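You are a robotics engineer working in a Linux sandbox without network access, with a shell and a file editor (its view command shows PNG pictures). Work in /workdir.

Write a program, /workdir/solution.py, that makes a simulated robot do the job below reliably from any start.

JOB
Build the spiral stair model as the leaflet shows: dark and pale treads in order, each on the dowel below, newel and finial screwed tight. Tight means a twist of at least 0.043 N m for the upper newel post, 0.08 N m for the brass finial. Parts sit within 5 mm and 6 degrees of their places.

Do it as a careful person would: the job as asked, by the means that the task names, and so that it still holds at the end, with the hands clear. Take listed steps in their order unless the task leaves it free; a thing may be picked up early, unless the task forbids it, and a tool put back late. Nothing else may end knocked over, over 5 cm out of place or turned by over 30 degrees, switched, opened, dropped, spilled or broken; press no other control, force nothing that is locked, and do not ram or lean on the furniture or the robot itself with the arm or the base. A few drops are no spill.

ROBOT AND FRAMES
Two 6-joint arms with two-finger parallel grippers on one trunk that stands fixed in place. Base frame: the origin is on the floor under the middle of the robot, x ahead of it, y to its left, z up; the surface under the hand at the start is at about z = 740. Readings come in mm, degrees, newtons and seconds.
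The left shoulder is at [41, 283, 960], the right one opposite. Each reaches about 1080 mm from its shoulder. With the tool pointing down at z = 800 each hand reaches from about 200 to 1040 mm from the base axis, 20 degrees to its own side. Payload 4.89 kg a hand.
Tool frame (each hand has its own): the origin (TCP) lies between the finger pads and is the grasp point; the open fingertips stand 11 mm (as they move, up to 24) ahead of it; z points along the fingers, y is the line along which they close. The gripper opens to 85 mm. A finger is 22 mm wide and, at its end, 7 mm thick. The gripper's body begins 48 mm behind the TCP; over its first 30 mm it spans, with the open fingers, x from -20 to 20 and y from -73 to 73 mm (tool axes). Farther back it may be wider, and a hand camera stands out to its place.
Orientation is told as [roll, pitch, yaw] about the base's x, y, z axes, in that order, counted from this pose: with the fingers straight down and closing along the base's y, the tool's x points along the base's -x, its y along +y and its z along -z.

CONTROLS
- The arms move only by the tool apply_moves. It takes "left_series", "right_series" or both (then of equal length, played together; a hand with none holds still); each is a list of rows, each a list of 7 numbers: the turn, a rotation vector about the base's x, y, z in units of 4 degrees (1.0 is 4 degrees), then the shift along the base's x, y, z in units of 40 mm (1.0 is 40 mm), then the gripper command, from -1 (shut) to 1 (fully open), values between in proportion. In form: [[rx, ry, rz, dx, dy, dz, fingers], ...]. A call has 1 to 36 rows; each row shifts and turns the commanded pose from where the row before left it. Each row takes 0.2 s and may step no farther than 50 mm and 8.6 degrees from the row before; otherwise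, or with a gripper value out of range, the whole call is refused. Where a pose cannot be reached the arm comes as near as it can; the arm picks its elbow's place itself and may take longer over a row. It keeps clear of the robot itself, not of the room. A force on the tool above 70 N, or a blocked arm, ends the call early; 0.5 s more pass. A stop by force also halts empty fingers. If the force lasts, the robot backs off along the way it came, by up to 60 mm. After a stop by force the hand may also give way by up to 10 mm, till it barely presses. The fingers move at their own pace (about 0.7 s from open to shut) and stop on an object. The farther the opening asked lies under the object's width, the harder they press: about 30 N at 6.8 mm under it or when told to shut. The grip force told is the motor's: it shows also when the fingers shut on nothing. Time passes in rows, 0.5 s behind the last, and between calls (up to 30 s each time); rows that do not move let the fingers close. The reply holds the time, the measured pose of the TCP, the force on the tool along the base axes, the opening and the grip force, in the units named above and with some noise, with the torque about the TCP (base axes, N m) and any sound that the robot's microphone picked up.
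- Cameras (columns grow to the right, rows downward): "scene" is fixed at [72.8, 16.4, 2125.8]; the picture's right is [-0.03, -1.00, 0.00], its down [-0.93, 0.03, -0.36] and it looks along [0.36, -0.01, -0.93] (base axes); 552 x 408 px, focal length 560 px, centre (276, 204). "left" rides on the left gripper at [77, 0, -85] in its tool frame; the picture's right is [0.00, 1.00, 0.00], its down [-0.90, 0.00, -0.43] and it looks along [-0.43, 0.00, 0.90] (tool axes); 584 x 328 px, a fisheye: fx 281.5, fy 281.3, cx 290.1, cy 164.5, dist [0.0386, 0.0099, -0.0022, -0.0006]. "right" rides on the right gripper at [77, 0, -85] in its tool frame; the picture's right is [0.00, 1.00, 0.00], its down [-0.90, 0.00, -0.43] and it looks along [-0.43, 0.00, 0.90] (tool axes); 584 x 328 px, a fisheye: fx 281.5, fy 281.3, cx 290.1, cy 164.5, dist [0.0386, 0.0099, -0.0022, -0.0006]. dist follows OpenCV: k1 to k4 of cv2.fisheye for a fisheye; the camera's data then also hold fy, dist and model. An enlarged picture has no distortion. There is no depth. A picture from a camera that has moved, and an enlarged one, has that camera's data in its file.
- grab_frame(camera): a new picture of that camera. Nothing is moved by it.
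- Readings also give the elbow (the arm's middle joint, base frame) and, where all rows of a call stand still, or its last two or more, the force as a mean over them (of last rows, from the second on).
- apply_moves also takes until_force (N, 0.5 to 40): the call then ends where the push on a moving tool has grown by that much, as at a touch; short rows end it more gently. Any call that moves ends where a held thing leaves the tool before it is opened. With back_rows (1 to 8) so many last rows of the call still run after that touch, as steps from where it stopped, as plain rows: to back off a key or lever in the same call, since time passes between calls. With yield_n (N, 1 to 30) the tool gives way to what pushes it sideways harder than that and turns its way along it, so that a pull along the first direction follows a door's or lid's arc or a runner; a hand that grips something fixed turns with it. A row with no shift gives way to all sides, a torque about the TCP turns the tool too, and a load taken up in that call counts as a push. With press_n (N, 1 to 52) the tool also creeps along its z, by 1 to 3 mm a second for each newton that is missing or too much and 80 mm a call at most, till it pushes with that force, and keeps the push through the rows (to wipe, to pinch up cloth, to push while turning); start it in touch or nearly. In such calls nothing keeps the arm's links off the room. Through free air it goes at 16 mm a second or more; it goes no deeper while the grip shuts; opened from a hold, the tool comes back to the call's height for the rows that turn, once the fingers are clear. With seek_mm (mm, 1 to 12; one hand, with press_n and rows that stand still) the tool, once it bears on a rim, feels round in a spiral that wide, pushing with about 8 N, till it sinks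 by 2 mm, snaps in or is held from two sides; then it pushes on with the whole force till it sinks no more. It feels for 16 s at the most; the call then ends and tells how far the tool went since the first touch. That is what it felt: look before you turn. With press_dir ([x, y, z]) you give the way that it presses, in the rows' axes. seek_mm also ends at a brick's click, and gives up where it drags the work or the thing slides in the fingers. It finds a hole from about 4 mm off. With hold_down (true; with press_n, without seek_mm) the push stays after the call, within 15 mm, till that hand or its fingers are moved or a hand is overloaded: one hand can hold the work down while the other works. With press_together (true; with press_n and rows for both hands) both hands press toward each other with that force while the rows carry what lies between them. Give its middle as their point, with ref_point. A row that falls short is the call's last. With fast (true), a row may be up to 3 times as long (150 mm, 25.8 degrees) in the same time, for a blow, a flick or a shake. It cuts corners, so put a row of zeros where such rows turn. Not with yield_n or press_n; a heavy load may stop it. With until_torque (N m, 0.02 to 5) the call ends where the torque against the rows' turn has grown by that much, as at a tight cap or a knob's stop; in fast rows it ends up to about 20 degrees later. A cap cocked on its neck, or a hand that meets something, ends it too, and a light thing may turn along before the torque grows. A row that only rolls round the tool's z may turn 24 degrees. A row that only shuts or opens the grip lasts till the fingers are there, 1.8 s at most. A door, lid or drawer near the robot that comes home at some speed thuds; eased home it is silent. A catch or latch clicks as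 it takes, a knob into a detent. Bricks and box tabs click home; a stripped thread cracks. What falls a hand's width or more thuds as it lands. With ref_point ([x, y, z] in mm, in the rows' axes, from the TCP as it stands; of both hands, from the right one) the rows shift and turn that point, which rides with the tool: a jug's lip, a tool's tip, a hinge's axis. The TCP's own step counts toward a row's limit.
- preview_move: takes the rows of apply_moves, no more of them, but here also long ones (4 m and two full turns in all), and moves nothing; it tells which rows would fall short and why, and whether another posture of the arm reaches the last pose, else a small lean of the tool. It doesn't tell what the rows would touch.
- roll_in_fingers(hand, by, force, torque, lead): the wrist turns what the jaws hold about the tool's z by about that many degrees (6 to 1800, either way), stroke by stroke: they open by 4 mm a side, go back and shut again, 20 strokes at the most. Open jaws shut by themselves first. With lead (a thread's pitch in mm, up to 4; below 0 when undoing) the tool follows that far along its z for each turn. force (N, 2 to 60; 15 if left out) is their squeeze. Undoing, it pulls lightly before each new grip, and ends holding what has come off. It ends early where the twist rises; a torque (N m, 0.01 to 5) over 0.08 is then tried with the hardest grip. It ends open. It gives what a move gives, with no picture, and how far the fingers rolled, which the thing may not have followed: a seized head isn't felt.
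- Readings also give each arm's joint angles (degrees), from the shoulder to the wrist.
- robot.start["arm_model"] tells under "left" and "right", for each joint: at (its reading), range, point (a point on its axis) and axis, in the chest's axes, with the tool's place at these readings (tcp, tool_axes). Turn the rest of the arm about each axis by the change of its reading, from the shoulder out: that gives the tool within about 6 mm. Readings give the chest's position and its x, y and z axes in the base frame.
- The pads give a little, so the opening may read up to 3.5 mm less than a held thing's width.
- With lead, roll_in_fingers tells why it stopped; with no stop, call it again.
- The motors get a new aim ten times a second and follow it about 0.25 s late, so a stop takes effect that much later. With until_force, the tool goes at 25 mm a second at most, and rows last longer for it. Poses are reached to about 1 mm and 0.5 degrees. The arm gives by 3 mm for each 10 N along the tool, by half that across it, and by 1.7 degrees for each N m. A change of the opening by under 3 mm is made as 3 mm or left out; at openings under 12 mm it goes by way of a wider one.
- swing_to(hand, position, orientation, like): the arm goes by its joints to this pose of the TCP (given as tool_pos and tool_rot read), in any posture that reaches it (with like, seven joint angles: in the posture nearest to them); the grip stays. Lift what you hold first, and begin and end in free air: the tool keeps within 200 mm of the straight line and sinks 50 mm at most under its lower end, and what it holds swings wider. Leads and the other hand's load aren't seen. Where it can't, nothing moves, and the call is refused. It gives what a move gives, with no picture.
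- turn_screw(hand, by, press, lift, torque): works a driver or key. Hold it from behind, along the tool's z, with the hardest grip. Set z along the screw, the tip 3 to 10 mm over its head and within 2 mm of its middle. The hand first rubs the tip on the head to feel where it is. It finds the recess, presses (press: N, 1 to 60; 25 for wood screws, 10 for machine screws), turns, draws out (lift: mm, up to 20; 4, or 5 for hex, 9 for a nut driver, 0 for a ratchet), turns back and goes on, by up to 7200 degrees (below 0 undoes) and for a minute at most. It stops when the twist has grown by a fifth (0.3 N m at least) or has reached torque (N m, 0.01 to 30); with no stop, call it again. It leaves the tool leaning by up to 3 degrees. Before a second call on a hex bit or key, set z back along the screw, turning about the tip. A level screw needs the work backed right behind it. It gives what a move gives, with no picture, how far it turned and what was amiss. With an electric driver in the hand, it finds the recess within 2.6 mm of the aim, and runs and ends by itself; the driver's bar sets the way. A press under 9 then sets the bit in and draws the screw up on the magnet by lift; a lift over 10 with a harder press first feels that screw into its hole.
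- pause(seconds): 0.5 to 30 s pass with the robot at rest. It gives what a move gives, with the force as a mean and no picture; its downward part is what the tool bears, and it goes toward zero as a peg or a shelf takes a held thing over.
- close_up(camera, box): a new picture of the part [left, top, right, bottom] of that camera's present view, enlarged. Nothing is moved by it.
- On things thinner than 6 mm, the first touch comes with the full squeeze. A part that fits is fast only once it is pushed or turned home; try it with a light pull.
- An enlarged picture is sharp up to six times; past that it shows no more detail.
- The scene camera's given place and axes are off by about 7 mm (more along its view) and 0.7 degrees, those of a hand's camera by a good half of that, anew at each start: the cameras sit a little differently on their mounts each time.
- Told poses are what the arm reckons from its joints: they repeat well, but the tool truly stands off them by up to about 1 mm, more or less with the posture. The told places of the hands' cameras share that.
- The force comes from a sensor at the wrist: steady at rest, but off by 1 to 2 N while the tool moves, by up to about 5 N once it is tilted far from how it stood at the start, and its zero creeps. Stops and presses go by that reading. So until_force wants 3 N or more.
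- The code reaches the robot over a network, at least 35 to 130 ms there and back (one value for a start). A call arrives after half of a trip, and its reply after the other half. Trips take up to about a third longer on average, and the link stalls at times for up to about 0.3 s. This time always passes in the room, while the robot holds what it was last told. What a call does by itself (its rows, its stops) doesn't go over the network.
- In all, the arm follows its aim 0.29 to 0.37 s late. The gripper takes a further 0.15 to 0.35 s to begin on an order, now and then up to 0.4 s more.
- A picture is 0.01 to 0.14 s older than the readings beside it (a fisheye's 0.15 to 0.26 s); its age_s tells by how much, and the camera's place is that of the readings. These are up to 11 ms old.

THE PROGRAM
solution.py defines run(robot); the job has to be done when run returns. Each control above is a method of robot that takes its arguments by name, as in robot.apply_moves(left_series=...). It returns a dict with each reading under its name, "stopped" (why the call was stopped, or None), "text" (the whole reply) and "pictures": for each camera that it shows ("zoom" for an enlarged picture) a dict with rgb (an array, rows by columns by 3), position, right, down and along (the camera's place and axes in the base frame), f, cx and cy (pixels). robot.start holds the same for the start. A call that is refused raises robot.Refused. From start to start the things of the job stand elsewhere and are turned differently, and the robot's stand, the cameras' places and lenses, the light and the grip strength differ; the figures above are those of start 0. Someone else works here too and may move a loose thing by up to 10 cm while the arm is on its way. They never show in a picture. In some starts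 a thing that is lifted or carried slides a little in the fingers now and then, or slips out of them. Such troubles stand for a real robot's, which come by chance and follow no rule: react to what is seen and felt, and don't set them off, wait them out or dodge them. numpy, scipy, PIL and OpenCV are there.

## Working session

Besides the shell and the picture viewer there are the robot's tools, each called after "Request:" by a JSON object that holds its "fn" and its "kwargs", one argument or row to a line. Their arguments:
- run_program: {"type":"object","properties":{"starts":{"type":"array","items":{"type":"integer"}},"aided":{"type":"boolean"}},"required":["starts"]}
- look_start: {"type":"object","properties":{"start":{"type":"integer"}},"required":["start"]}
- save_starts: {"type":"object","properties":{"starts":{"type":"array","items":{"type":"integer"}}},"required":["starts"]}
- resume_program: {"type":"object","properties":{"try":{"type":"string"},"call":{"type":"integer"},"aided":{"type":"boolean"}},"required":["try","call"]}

Start 0 reads:
time: 0.0
left_tool_pos: [636.9, 204.1, 1073.5]
left_tool_rot: [0.0, 0.0, 0.1]
left_contact_force: [0.0, 0.0, 0.0]
left_ft_torque: [0.0, 0.0, 0.0]
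left_finger_gap: 85.1
left_finger_force: 0.1
left_joint angles: [8.0, 15.4, 0.0, 82.5, 98.0, 90.0, 8.0]
left_elbow: [171.0, 397.0, 1370.0]
right_tool_pos: [576.9, -336.8, 1005.5]
right_tool_rot: [0.3, -0.1, -0.3]
right_contact_force: [0.0, 0.0, 0.0]
right_ft_torque: [0.0, 0.0, 0.0]
right_finger_gap: 85.1
right_finger_force: 0.1
right_joint angles: [-5.9, 5.1, 0.0, 105.2, 110.3, 89.7, -5.6]
right_elbow: [97.9, -417.1, 1383.0]
chest position: [-0.1, 0.0, 960.1]
chest axes: [[1.0, 0.0004, 0.0], [-0.0004, 1.0, 0.0], [0.0, 0.0, 1.0]]
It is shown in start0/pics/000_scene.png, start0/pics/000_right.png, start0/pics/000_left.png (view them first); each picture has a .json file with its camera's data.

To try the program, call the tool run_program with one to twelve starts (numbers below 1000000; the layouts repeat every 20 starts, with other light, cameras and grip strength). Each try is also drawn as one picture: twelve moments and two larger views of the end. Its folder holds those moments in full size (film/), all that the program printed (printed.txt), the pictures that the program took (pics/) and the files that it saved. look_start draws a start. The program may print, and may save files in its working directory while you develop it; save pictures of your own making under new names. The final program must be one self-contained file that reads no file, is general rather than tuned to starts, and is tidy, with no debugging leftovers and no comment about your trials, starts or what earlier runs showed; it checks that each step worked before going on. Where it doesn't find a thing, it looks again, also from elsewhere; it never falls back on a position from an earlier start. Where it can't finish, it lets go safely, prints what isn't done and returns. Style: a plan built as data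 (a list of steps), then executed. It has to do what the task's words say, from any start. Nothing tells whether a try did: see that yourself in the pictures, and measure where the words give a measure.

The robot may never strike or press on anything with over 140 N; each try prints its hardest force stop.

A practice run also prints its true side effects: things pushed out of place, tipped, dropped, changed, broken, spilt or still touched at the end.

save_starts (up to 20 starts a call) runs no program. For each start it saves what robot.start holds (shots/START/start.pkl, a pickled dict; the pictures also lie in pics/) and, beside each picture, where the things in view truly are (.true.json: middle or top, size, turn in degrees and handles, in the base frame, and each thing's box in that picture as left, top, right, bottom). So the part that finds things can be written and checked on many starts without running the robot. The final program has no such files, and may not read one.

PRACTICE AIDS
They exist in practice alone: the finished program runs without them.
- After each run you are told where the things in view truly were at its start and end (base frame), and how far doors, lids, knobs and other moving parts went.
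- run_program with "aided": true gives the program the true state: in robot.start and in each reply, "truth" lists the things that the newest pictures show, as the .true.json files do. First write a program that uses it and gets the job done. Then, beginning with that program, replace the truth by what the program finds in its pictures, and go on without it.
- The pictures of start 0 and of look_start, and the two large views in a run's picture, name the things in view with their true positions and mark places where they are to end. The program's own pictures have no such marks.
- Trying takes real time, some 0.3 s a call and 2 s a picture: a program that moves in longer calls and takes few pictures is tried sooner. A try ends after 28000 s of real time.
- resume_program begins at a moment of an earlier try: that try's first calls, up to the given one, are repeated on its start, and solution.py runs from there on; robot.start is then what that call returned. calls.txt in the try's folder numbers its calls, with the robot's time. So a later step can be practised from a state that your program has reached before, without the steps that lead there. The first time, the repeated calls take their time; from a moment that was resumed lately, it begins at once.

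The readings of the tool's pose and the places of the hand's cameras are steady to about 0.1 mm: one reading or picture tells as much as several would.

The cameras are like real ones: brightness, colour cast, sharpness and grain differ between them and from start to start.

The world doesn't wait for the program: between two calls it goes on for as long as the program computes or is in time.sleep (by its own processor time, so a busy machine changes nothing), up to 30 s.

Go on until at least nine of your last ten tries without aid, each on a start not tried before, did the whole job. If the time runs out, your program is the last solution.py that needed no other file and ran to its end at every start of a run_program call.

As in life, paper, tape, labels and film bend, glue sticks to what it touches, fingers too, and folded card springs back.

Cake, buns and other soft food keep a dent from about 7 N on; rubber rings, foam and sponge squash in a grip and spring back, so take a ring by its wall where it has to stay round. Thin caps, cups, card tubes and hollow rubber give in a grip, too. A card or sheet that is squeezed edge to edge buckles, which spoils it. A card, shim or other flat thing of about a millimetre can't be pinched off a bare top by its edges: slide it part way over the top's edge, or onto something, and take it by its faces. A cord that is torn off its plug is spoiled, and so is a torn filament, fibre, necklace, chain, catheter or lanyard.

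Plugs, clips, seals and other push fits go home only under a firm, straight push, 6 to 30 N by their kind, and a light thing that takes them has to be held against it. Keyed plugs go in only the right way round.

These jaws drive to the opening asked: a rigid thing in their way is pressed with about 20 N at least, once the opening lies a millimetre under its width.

```bash
cd /workdir; ls -laR . | head -50; cat start0/pics/*.json; nproc; python3 -c "import cv2,scipy,numpy;print(cv2.__version__,scipy.__version__,numpy.__version__)"
```

```text
.:
total 16
drwxr-xr-x  4 agent agent 4096 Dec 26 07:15 .
drwxr-xr-x 22 root  root  4096 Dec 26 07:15 ..
drwxr-xr-x  2 agent agent 4096 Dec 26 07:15 pics
drwxr-xr-x  3 agent agent 4096 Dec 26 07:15 start0

./pics:
total 8
drwxr-xr-x 2 agent agent 4096 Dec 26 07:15 .
drwxr-xr-x 4 agent agent 4096 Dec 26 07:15 ..

./start0:
total 12
drwxr-xr-x 3 agent agent 4096 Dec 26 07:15 .
drwxr-xr-x 4 agent agent 4096 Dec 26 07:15 ..
drwxr-xr-x 2 agent agent 4096 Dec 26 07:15 pics

./start0/pics:
total 908
drwxr-xr-x 2 agent agent   4096 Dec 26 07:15 .
drwxr-xr-x 3 agent agent   4096 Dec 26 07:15 ..
-rw-r--r-- 1 agent agent    269 Jan  1  1970 000_left.json
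-rw-r--r-- 1 agent agent 287348 Jan  1  1970 000_left.png
-rw-r--r-- 1 agent agent    271 Jan  1  1970 000_right.json
-rw-r--r-- 1 agent agent 311280 Jan  1  1970 000_right.png
-rw-r--r-- 1 agent agent    195 Jan  1  1970 000_scene.json
-rw-r--r-- 1 agent agent 303957 Jan  1  1970 000_scene.png
{"position": [559.4, 204.7, 1158.0], "right": [-0.0031, 1.0, 0.0006], "down": [0.9026, 0.0025, 0.4305], "along": [0.4305, 0.0019, -0.9026], "f": 281.5, "cx": 290.1, "cy": 164.5, "fy": 281.3, "dist": [0.0386, 0.0099, -0.0022, -0.0006], "model": "fisheye", "age_s": 0.18}{"position": [499.2, -336.5, 1089.9], "right": [0.0031, 1.0, 0.0056], "down": [0.9022, -0.0053, 0.4315], "along": [0.4315, 0.0037, -0.9022], "f": 281.5, "cx": 290.1, "cy": 164.5, "fy": 281.3, "dist": [0.0386, 0.0099, -0.0022, -0.0006], "model": "fisheye", "age_s": 0.233}{"position": [72.8, 16.4, 2125.8], "right": [-0.0283, -0.9996, 0.0], "down": [-0.9307, 0.0264, -0.3647], "along": [0.3646, -0.0103, -0.9311], "f": 560.5, "cx": 276.0, "cy": 204.0, "age_s": 0.127}2
4.12.0 1.16.1 2.3.5
```

View /workdir/start0/pics/000_scene.png

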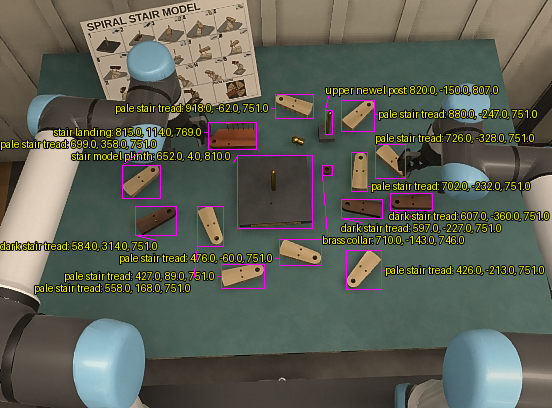

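View /workdir/start0/pics/000_right.png

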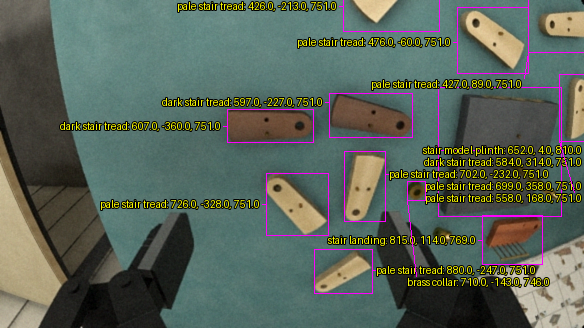

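View /workdir/start0/pics/000_left.png

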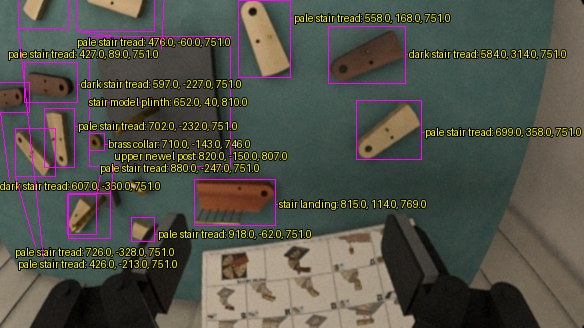

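Request:
{"fn": "save_starts", "kwargs": {
  "starts": [0,1,2,3,4,5,6,7,8,9,10,11,12,13,14,15,16,17,18,19]
}}

```text
shots/0: start.pkl, pics/000_scene.true.json, pics/000_right.true.json, pics/000_left.true.json
shots/1: start.pkl, pics/000_scene.true.json, pics/000_right.true.json, pics/000_left.true.json
shots/2: start.pkl, pics/000_scene.true.json, pics/000_right.true.json, pics/000_left.true.json
shots/3: start.pkl, pics/000_scene.true.json, pics/000_right.true.json, pics/000_left.true.json
shots/4: start.pkl, pics/000_scene.true.json, pics/000_right.true.json, pics/000_left.true.json
shots/5: start.pkl, pics/000_scene.true.json, pics/000_right.true.json, pics/000_left.true.json
shots/6: start.pkl, pics/000_scene.true.json, pics/000_right.true.json, pics/000_left.true.json
shots/7: start.pkl, pics/000_scene.true.json, pics/000_right.true.json, pics/000_left.true.json
shots/8: start.pkl, pics/000_scene.true.json, pics/000_right.true.json, pics/000_left.true.json
shots/9: start.pkl, pics/000_scene.true.json, pics/000_right.true.json, pics/000_left.true.json
shots/10: start.pkl, pics/000_scene.true.json, pics/000_right.true.json, pics/000_left.true.json
shots/11: start.pkl, pics/000_scene.true.json, pics/000_right.true.json, pics/000_left.true.json
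shots/12: start.pkl, pics/000_scene.true.json, pics/000_right.true.json, pics/000_left.true.json
shots/13: start.pkl, pics/000_scene.true.json, pics/000_right.true.json, pics/000_left.true.json
shots/14: start.pkl, pics/000_scene.true.json, pics/000_right.true.json, pics/000_left.true.json
shots/15: start.pkl, pics/000_scene.true.json, pics/000_right.true.json, pics/000_left.true.json
shots/16: start.pkl, pics/000_scene.true.json, pics/000_right.true.json, pics/000_left.true.json
shots/17: start.pkl, pics/000_scene.true.json, pics/000_right.true.json, pics/000_left.true.json
shots/18: start.pkl, pics/000_scene.true.json, pics/000_right.true.json, pics/000_left.true.json
shots/19: start.pkl, pics/000_scene.true.json, pics/000_right.true.json, pics/000_left.true.json
```

```bash
cd /workdir; ls -R shots/0; cat shots/0/pics/000_scene.true.json; echo; python3 -c "
import pickle
d=pickle.load(open('shots/0/start.pkl','rb'))
for k,v in d.items():
    if k=='pictures':
        for c,p in v.items(): print(c,{a:(b if a!='rgb' else b.shape) for a,b in p.items()})
    else: print(k,':',v)
"
```

```text
shots/0:
pics
start.pkl

shots/0/pics:
000_left.json
000_left.png
000_left.true.json
000_right.json
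000_right.png
000_right.true.json
000_scene.json
000_scene.png
000_scene.true.json
{"time_s": 0.0, "things": [{"name": "stair model plinth", "centre": [652.0, 4.0, 810.0], "size": [190.0, 190.0, 141.0], "yaw": -88.0, "tilt": 0, "foot_top_z": [740.0, 881.0], "box": [237, 155, 312, 228]}, {"name": "dark stair tread", "centre": [584.0, 314.0, 751.0], "size": [108.0, 41.0, 23.0], "yaw": 118.0, "tilt": 0, "foot_top_z": [740.0, 763.0], "box": [135, 206, 176, 235]}, {"name": "pale stair tread", "centre": [476.0, -60.0, 751.0], "size": [108.0, 41.0, 23.0], "yaw": 68.0, "tilt": 0, "foot_top_z": [740.0, 763.0], "box": [279, 239, 321, 265]}, {"name": "pale stair tread", "centre": [702.0, -232.0, 751.0], "size": [108.0, 41.0, 23.0], "yaw": 172.0, "tilt": 0, "foot_top_z": [740.0, 763.0], "box": [351, 152, 367, 191]}, {"name": "pale stair tread", "centre": [427.0, 89.0, 751.0], "size": [108.0, 41.0, 23.0], "yaw": 103.0, "tilt": 0, "foot_top_z": [740.0, 763.0], "box": [221, 264, 264, 288]}, {"name": "dark stair tread", "centre": [607.0, -360.0, 751.0], "size": [108.0, 41.0, 23.0], "yaw": -90.0, "tilt": 0, "foot_top_z": [740.0, 763.0], "box": [390, 193, 432, 210]}, {"name": "pale stair tread", "centre": [699.0, 358.0, 751.0], "size": [108.0, 41.0, 23.0], "yaw": 130.0, "tilt": 0, "foot_top_z": [740.0, 763.0], "box": [122, 165, 160, 198]}, {"name": "pale stair tread", "centre": [726.0, -328.0, 751.0], "size": [108.0, 41.0, 23.0], "yaw": 38.0, "tilt": 0, "foot_top_z": [740.0, 763.0], "box": [375, 144, 405, 178]}, {"name": "pale stair tread", "centre": [918.0, -62.0, 751.0], "size": [108.0, 41.0, 23.0], "yaw": -115.0, "tilt": 0, "foot_top_z": [740.0, 763.0], "box": [275, 94, 313, 118]}, {"name": "dark stair tread", "centre": [597.0, -227.0, 751.0], "size": [108.0, 41.0, 23.0], "yaw": -101.0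, "tilt": 0, "foot_top_z": [740.0, 763.0], "box": [341, 199, 382, 218]}, {"name": "pale stair tread", "centre": [880.0, -247.0, 751.0], "size": [108.0, 41.0, 23.0], "yaw": 132.0, "tilt": 0, "foot_top_z": [740.0, 763.0], "box": [341, 100, 374, 131]}, {"name": "pale stair tread", "centre": [558.0, 168.0, 751.0], "size": [108.0, 41.0, 23.0], "yaw": 21.0, "tilt": 0, "foot_top_z": [740.0, 763.0], "box": [197, 206, 223, 246]}, {"name": "pale stair tread", "centre": [426.0, -213.0, 751.0], "size": [108.0, 41.0, 23.0], "yaw": -42.0, "tilt": 0, "foot_top_z": [740.0, 763.0], "box": [346, 250, 381, 289]}, {"name": "stair landing", "centre": [815.0, 114.0, 769.0], "size": [131.0, 54.0, 58.0], "yaw": -91.0, "tilt": 0, "foot_top_z": [740.0, 798.0], "box": [208, 122, 256, 149]}, {"name": "brass collar", "centre": [710.0, -143.0, 746.0], "size": [26.0, 26.0, 12.0], "yaw": -166.0, "tilt": 0, "foot_top_z": [740.0, 752.0], "box": [322, 165, 332, 175]}, {"name": "upper newel post", "centre": [820.0, -150.0, 807.0], "size": [12.0, 12.0, 127.0], "yaw": -90.0, "tilt": 0, "foot_top_z": [744.0, 871.0], "box": [325, 110, 332, 134]}]}
stopped : None
text : time: 0.0
left_tool_pos: [636.9, 204.1, 1073.5]
left_tool_rot: [0.0, 0.0, 0.1]
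left_contact_force: [0.0, 0.0, 0.0]
left_ft_torque: [0.0, 0.0, 0.0]
left_finger_gap: 85.1
left_finger_force: 0.1
left_joint angles: [8.0, 15.4, 0.0, 82.5, 98.0, 90.0, 8.0]
left_elbow: [171.0, 397.0, 1370.0]
right_tool_pos: [576.9, -336.8, 1005.5]
right_tool_rot: [0.3, -0.1, -0.3]
right_contact_force: [0.0, 0.0, 0.0]
right_ft_torque: [0.0, 0.0, 0.0]
right_finger_gap: 85.1
right_finger_force: 0.1
right_joint angles: [-5.9, 5.1, 0.0, 105.2, 110.3, 89.7, -5.6]
right_elbow: [97.9, -417.1, 1383.0]
chest position: [-0.1, 0.0, 960.1]
chest axes: [[1.0, 0.0004, 0.0], [-0.0004, 1.0, 0.0], [0.0, 0.0, 1.0]]
time : 0.0
left_tool_pos : [636.9, 204.1, 1073.5]
left_tool_rot : [0.0, 0.0, 0.1]
left_contact_force : [0.0, 0.0, 0.0]
left_ft_torque : [0.0, 0.0, 0.0]
left_finger_gap : 85.1
left_finger_force : 0.1
left_joint angles : [8.0, 15.4, 0.0, 82.5, 98.0, 90.0, 8.0]
left_elbow : [171.0, 397.0, 1370.0]
right_tool_pos : [576.9, -336.8, 1005.5]
right_tool_rot : [0.3, -0.1, -0.3]
right_contact_force : [0.0, 0.0, 0.0]
right_ft_torque : [0.0, 0.0, 0.0]
right_finger_gap : 85.1
right_finger_force : 0.1
right_joint angles : [-5.9, 5.1, 0.0, 105.2, 110.3, 89.7, -5.6]
right_elbow : [97.9, -417.1, 1383.0]
chest position : [-0.1, 0.0, 960.1]
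chest axes : [[1.0, 0.0004, 0.0], [-0.0004, 1.0, 0.0], [0.0, 0.0, 1.0]]
scene {'position': array([  72.8,   16.4, 2125.8]), 'right': array([-0.0283, -0.9996,  0.    ]), 'down': array([-0.9307,  0.0264, -0.3647]), 'along': array([ 0.3646, -0.0103, -0.9311]), 'f': 560.5, 'cx': 276.0, 'cy': 204.0, 'age_s': 0.127, 'rgb': (408, 552, 3)}
right {'position': array([ 499.2, -336.5, 1089.9]), 'right': array([0.0031, 1.    , 0.0056]), 'down': array([ 0.9022, -0.0053,  0.4315]), 'along': array([ 0.4315,  0.0037, -0.9022]), 'f': 281.5, 'cx': 290.1, 'cy': 164.5, 'fy': 281.3, 'dist': array([ 0.0386,  0.0099, -0.0022, -0.0006]), 'model': 'fisheye', 'age_s': 0.233, 'rgb': (328, 584, 3)}
left {'position': array([ 559.4,  204.7, 1158. ]), 'right': array([-3.1e-03,  1.0e+00,  6.0e-04]), 'down': array([0.9026, 0.0025, 0.4305]), 'along': array([ 0.4305,  0.0019, -0.9026]), 'f': 281.5, 'cx': 290.1, 'cy': 164.5, 'fy': 281.3, 'dist': array([ 0.0386,  0.0099, -0.0022, -0.0006]), 'model': 'fisheye', 'age_s': 0.18, 'rgb': (328, 584, 3)}
arm_model : {'left': {'at': [7.99, 15.43, 0.0, 82.51, 97.96, 90.02, 8.05], 'range': [[-170.0, 170.0], [-95.0, 112.0], [0.0, 0.0], [2.0, 164.0], [-66.0, 273.0], [-170.0, 170.0], [-175.0, 175.0]], 'point': [[60.0, 420.0, 0.0], [40.8, 283.3, 0.0], [40.8, 283.3, 0.0], [171.0, 397.3, 409.7], [555.5, 343.4, 355.5], [537.8, 217.6, 355.5], [636.9, 203.7, 255.6]], 'axis': [[0.0, 0.0, -1.0], [0.1391, 0.9903, 0.0], [0.0, 0.0, 0.0], [0.1391, 0.9903, 0.0], [-0.1391, -0.9903, 0.0], [0.9903, -0.1391, 0.0004], [-0.0004, -0.0002, 1.0]], 'slides': [False, False, False, False, False, False, False], 'tcp': [636.9, 203.7, 113.5], 'tool_axes': [[-1.0, -0.001, -0.0004], [-0.001, 1.0, 0.0002], [0.0004, 0.0002, -1.0]]}, 'right': {'at': [-5.85, 5.08, 0.0, 105.18, 110.3, 89.69, -5.56], 'range':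 [[-170.0, 170.0], [-95.0, 112.0], [0.0, 0.0], [2.0, 164.0], [-66.0, 273.0], [-170.0, 170.0], [-175.0, 175.0]], 'point': [[60.0, -420.0, 0.0], [74.1, -282.7, 0.0], [74.1, -282.7, 0.0], [98.2, -416.9, 423.3], [464.0, -454.4, 287.6], [476.9, -328.0, 287.6], [576.5, -337.7, 187.6]], 'axis': [[0.0, 0.0, 1.0], [0.102, 0.9948, 0.0], [0.0, 0.0, 0.0], [0.102, 0.9948, 0.0], [-0.102, -0.9948, 0.0], [-0.9948, 0.102, -0.0007], [0.0012, 0.0053, -1.0]], 'slides': [False, False, False, False, False, False, False], 'tcp': [576.7, -336.9, 45.6], 'tool_axes': [[-1.0, 0.005, -0.0012], [0.005, 1.0, 0.0053], [0.0012, 0.0053, -1.0]]}}
```

```bash
cd /workdir; python3 -c "
from PIL import Image
import pickle,numpy as np
for b in range(0,20,10):
  W=Image.new('RGB',(552*3,408*4))
  for i in range(10):
    d=pickle.load(open(f'shots/{b+i}/start.pkl','rb'))
    W.paste(Image.fromarray(d['pictures']['scene']['rgb']),(552*(i%3),408*(i//3)))
  W.save(f'pics/m{b}.png')
"
cat > solution.py <<'E'
def run(robot):
    robot.close_up(camera="scene", box=[70,0,270,110])
    robot.close_up(camera="scene", box=[80,0,172,68])
    robot.close_up(camera="scene", box=[170,0,262,68])
    robot.close_up(camera="scene", box=[170,40,262,108])
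    robot.close_up(camera="scene", box=[270,90,362,158])
    robot.close_up(camera="scene", box=[230,150,340,232])
    robot.close_up(camera="left", box=[190,200,390,328])
E
```

```text
(no output)
```

View /workdir/pics/m0.png

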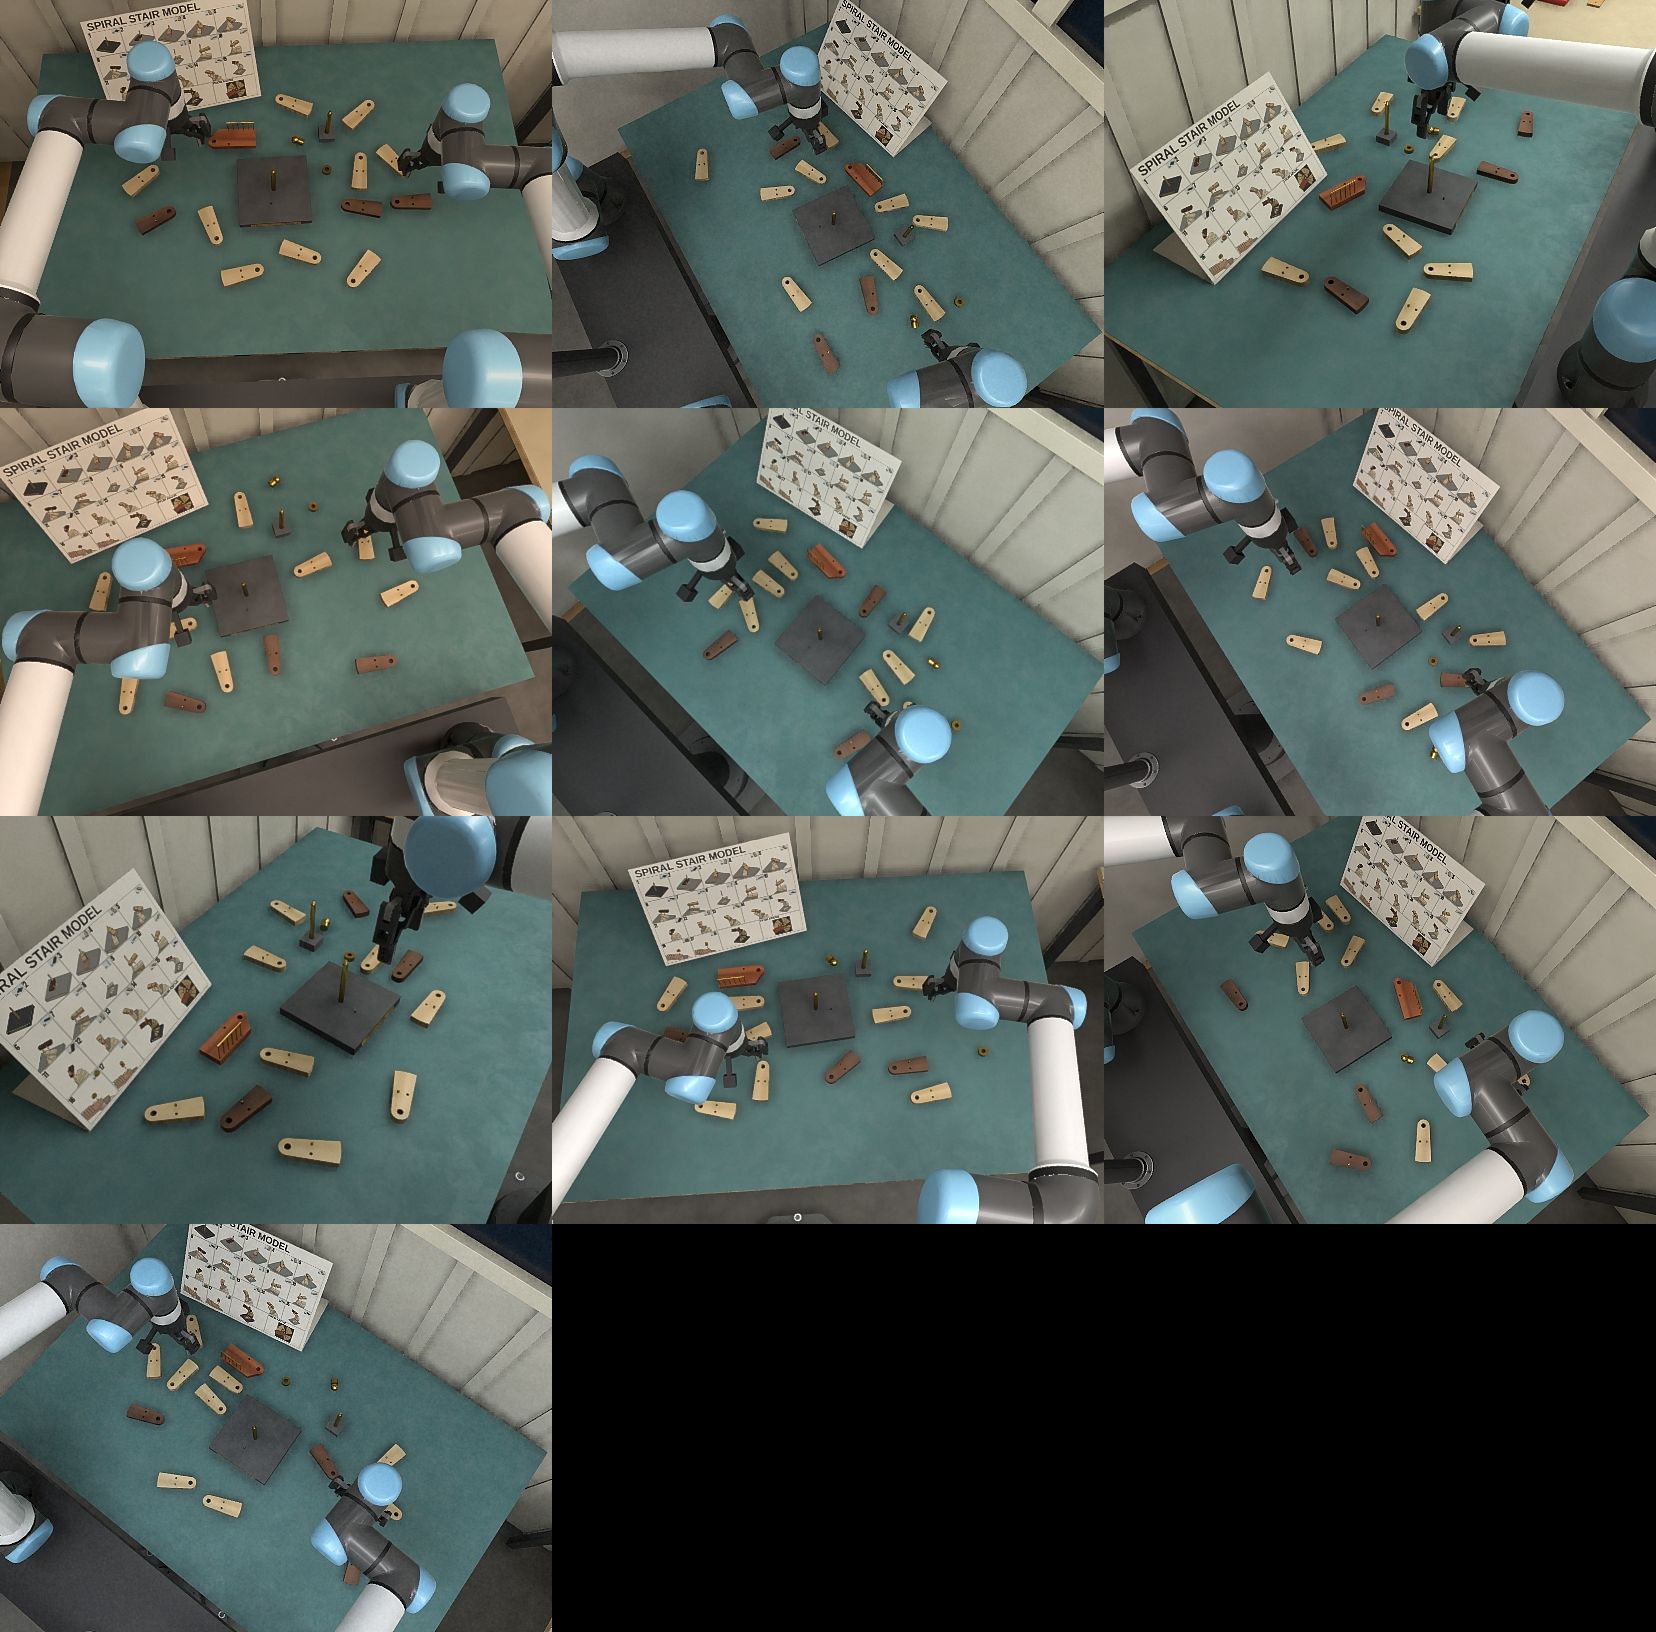

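View /workdir/pics/m10.png

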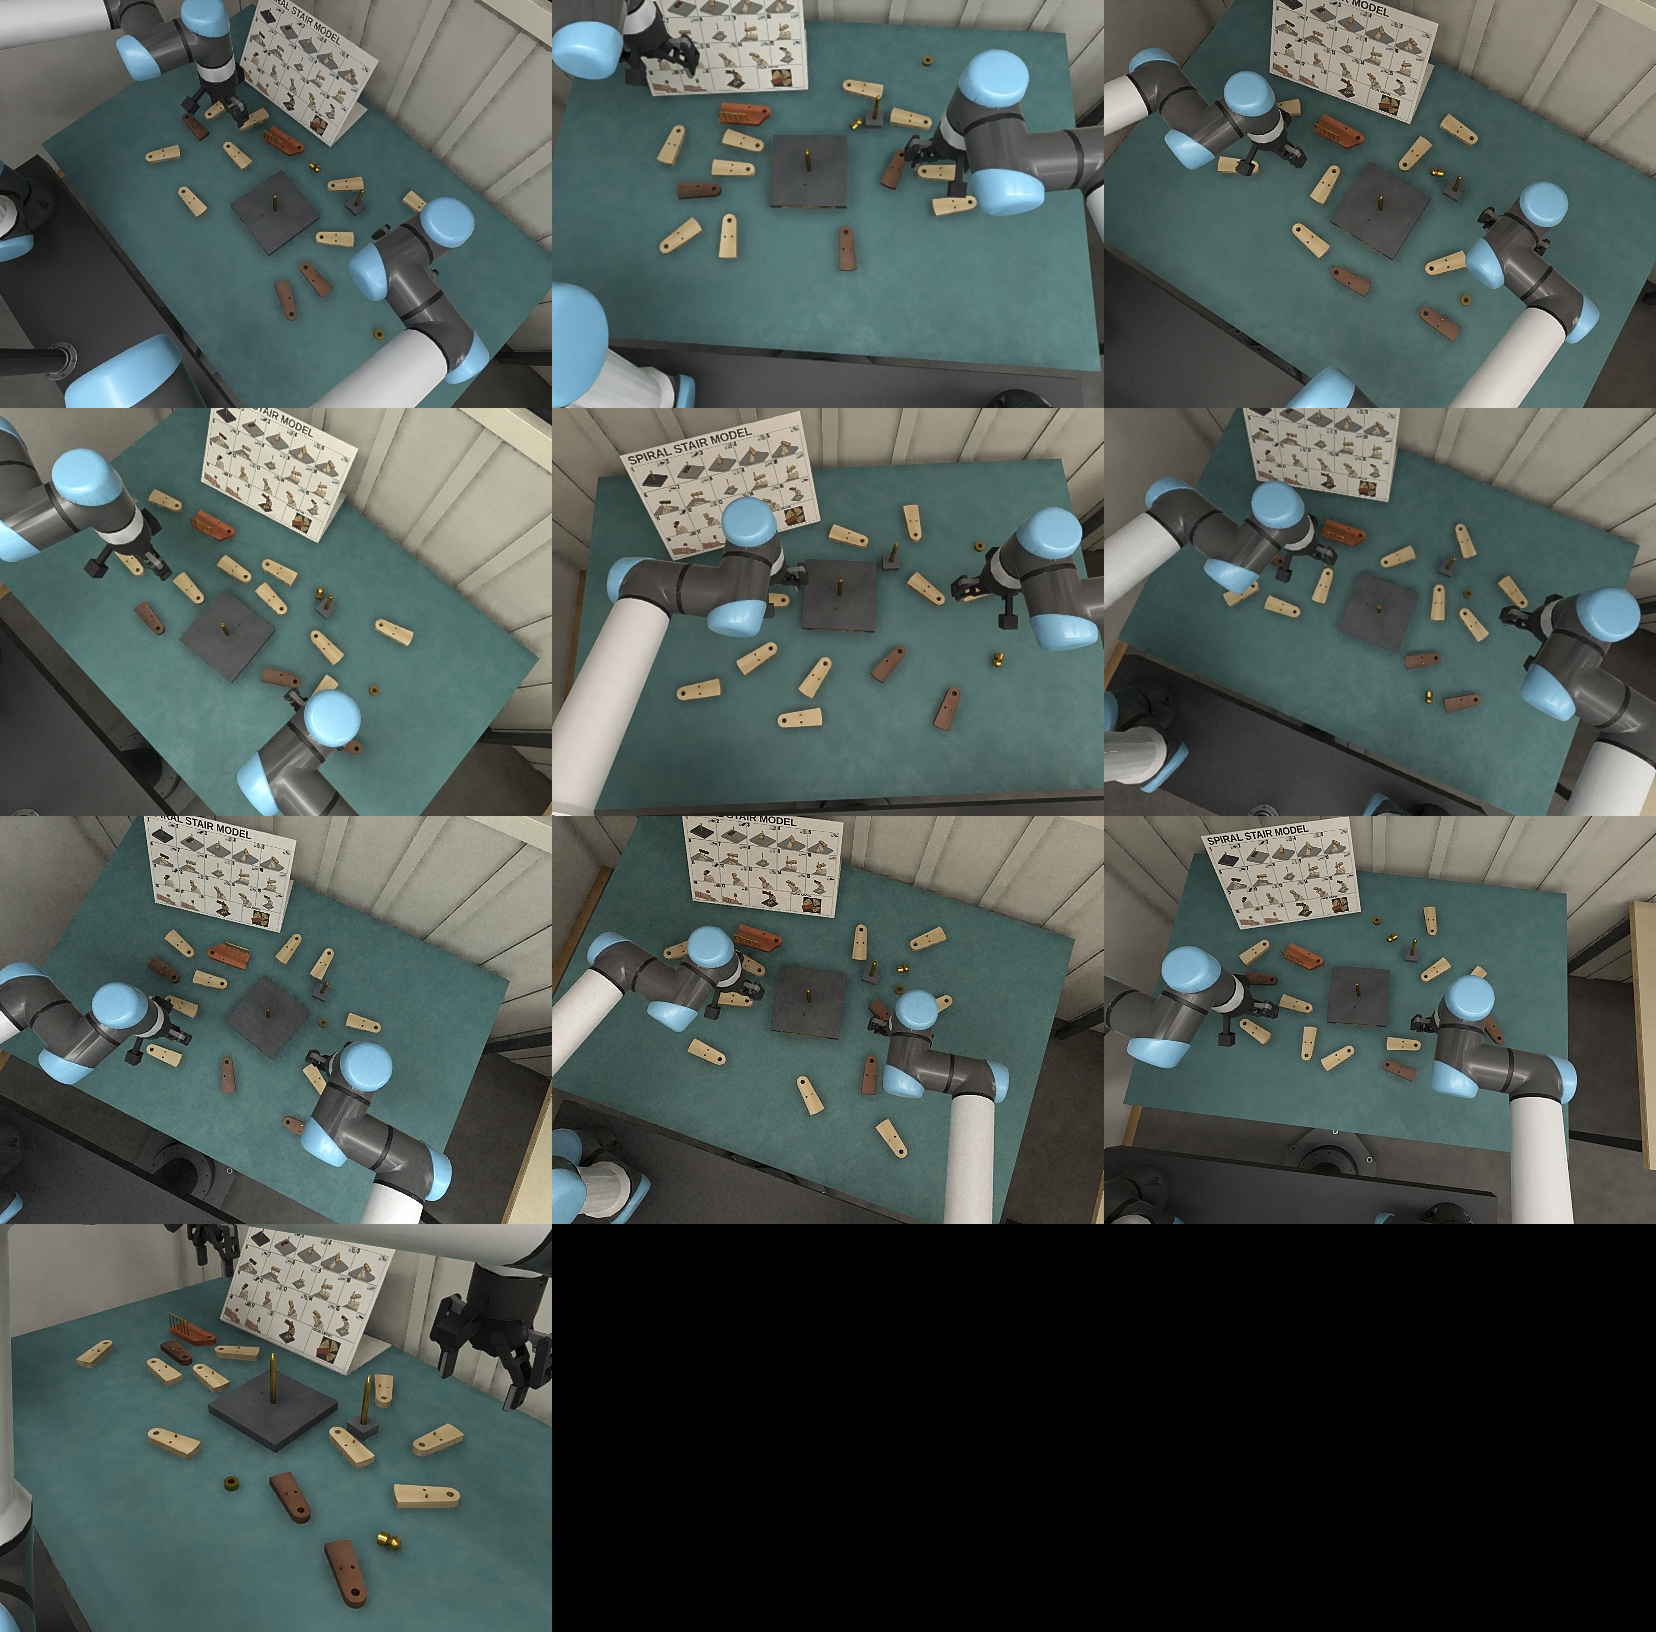

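Request:
{"fn": "run_program", "kwargs": {
  "starts": [0],
  "aided": true
}}

```text
start 0: the program ran to its end; ended at 1 s after 7 calls; force stops 0; side effects: none; picture: runs/002_start0/film.png
truly, at the start (base frame, mm): stair model plinth middle [652.0, 4.0, 810.0], turned -88.0 degrees; dark stair tread middle [584.0, 314.0, 751.0], turned 118.0 degrees; pale stair tread middle [476.0, -60.0, 751.0], turned 68.0 degrees; pale stair tread middle [702.0, -232.0, 751.0], turned 172.0 degrees; pale stair tread middle [427.0, 89.0, 751.0], turned 103.0 degrees; dark stair tread middle [607.0, -360.0, 751.0], turned -90.0 degrees; pale stair tread middle [699.0, 358.0, 751.0], turned 130.0 degrees; pale stair tread middle [726.0, -328.0, 751.0], turned 38.0 degrees; pale stair tread middle [918.0, -62.0, 751.0], turned -115.0 degrees; dark stair tread middle [597.0, -227.0, 751.0], turned -101.0 degrees; pale stair tread middle [880.0, -247.0, 751.0], turned 132.0 degrees; pale stair tread middle [558.0, 168.0, 751.0], turned 21.0 degrees; pale stair tread middle [426.0, -213.0, 751.0], turned -42.0 degrees; stair landing middle [815.0, 114.0, 769.0], turned -91.0 degrees; brass collar middle [710.0, -143.0, 746.0], turned -166.0 degrees; upper newel post middle [820.0, -150.0, 807.0], turned -90.0 degrees
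truly, at the end (base frame, mm): stair model plinth middle [652.0, 4.0, 810.0], turned -88.0 degrees; dark stair tread middle [584.0, 314.0, 751.0], turned 118.0 degrees; pale stair tread middle [476.0, -60.0, 751.0], turned 68.0 degrees; pale stair tread middle [702.0, -232.0, 751.0], turned 172.0 degrees; pale stair tread middle [427.0, 89.0, 751.0], turned 103.0 degrees; dark stair tread middle [607.0, -360.0, 751.0], turned -90.0 degrees; pale stair tread middle [699.0, 358.0, 751.0], turned 130.0 degrees; pale stair tread middle [726.0, -328.0, 751.0], turned 38.0 degrees; pale stair tread middle [918.0, -62.0, 751.0], turned -115.0 degrees; dark stair tread middle [597.0, -227.0, 751.0], turned -101.0 degrees; pale stair tread middle [880.0, -247.0, 751.0], turned 132.0 degrees; pale stair tread middle [558.0, 168.0, 751.0], turned 21.0 degrees; pale stair tread middle [426.0, -213.0, 751.0], turned -42.0 degrees; stair landing middle [815.0, 114.0, 769.0], turned -91.0 degrees; brass collar middle [710.0, -143.0, 746.0], turned -166.0 degrees; upper newel post middle [820.0, -150.0, 807.0], turned -90.0 degrees
```

```bash
cd /workdir; ls -R runs; cat runs/002_start0/calls.txt; cat runs/002_start0/pics/001*.json; python3 -c "
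from PIL import Image
import glob
for f in sorted(glob.glob('runs/002_start0/pics/*.png')): print(f, Image.open(f).size)"
```

```text
runs:
002_start0

runs/002_start0:
calls.txt
film
film.png
pics
printed.txt
solution.py

runs/002_start0/film:
00_0s.png
01_0s.png
02_0s.png
03_0s.png
04_0s.png
05_0s.png
06_1s.png
07_1s.png
08_1s.png
09_1s.png
10_1s.png
11_1s.png

runs/002_start0/pics:
000_left.json
000_left.png
000_right.json
000_right.png
000_scene.json
000_scene.png
001_zoom.json
001_zoom.png
002_zoom.json
002_zoom.png
003_zoom.json
003_zoom.png
004_zoom.json
004_zoom.png
005_zoom.json
005_zoom.png
006_zoom.json
006_zoom.png
007_zoom.json
007_zoom.png
1 0.1 s close_up
2 0.2 s close_up
3 0.2 s close_up
4 0.3 s close_up
5 0.4 s close_up
6 0.5 s close_up
7 0.6 s close_up
{"position": [72.8, 16.4, 2125.8], "right": [-0.0283, -0.9996, 0.0], "down": [-0.9307, 0.0264, -0.3647], "along": [0.3646, -0.0103, -0.9311], "f": 1546.9, "cx": 568.6, "cy": 563.0, "age_s": 0.12}runs/002_start0/pics/000_left.png (584, 328)
runs/002_start0/pics/000_right.png (584, 328)
runs/002_start0/pics/000_scene.png (552, 408)
runs/002_start0/pics/001_zoom.png (552, 408)
runs/002_start0/pics/002_zoom.png (552, 408)
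runs/002_start0/pics/003_zoom.png (552, 408)
runs/002_start0/pics/004_zoom.png (552, 408)
runs/002_start0/pics/005_zoom.png (552, 408)
runs/002_start0/pics/006_zoom.png (552, 408)
runs/002_start0/pics/007_zoom.png (584, 584)
```

View /workdir/runs/002_start0/film.png

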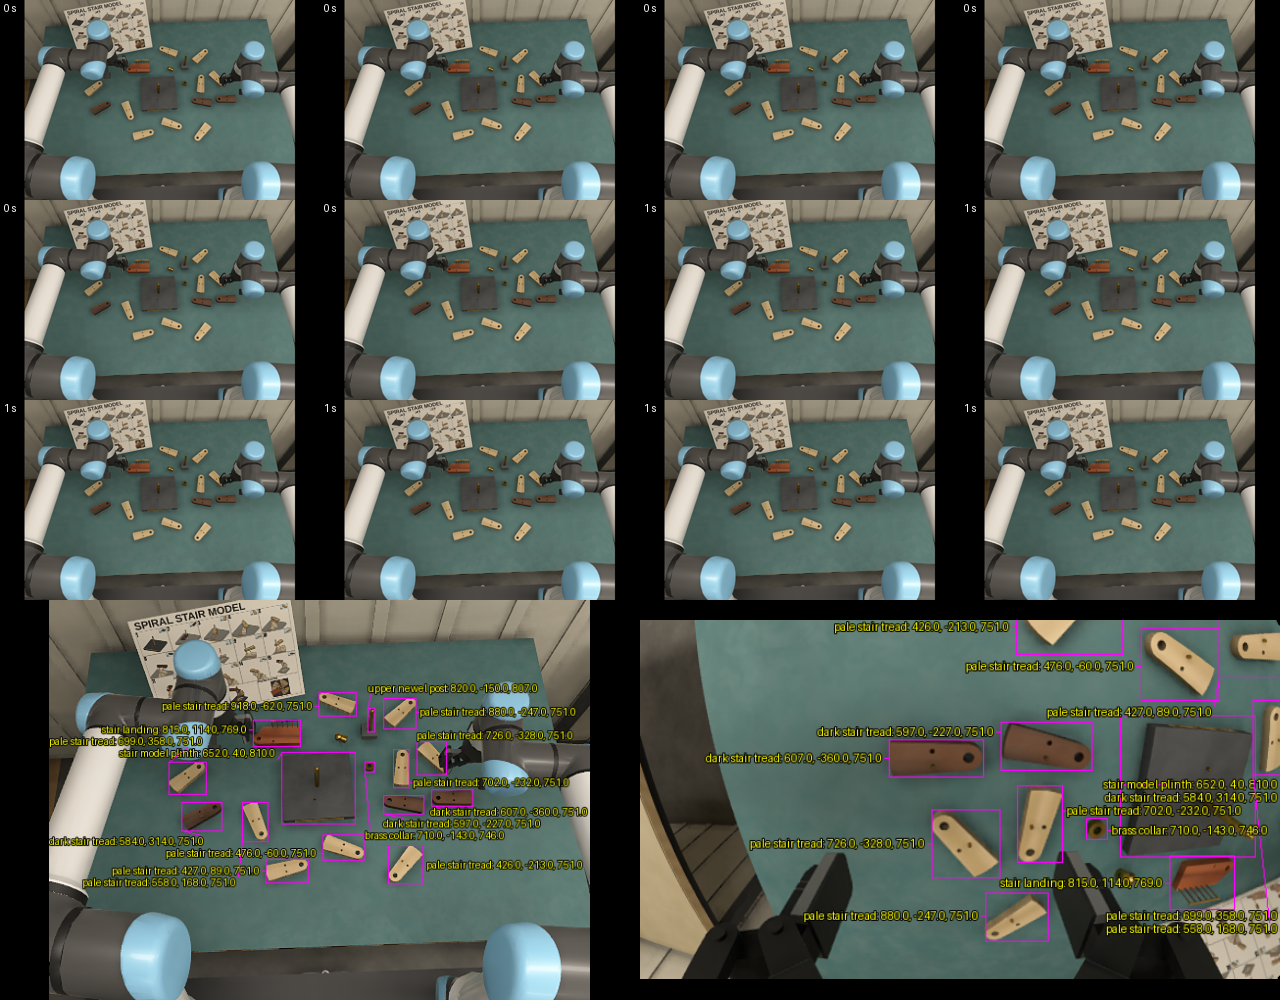

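```bash
cd /workdir; cat > mont.py <<'E'
import sys
from PIL import Image
out=sys.argv[1]; n=int(sys.argv[2]); fs=sys.argv[3:]
ims=[Image.open(f).convert('RGB') for f in fs]
w=max(i.width for i in ims); h=max(i.height for i in ims)
W=Image.new('RGB',(w*n,h*((len(ims)+n-1)//n)))
for k,i in enumerate(ims): W.paste(i,(w*(k%n),h*(k//n)))
W.save(out)
E
python3 mont.py pics/a.png 3 runs/002_start0/pics/00[2-7]_zoom.png; cat runs/002_start0/pics/007_zoom.json
```

```text
{"position": [559.4, 204.6, 1157.9], "right": [-0.003, 1.0, 0.0006], "down": [0.9027, 0.0025, 0.4304], "along": [0.4304, 0.0018, -0.9027], "f": 708.9, "cx": 292.1, "cy": 8.0, "age_s": 0.19}
```

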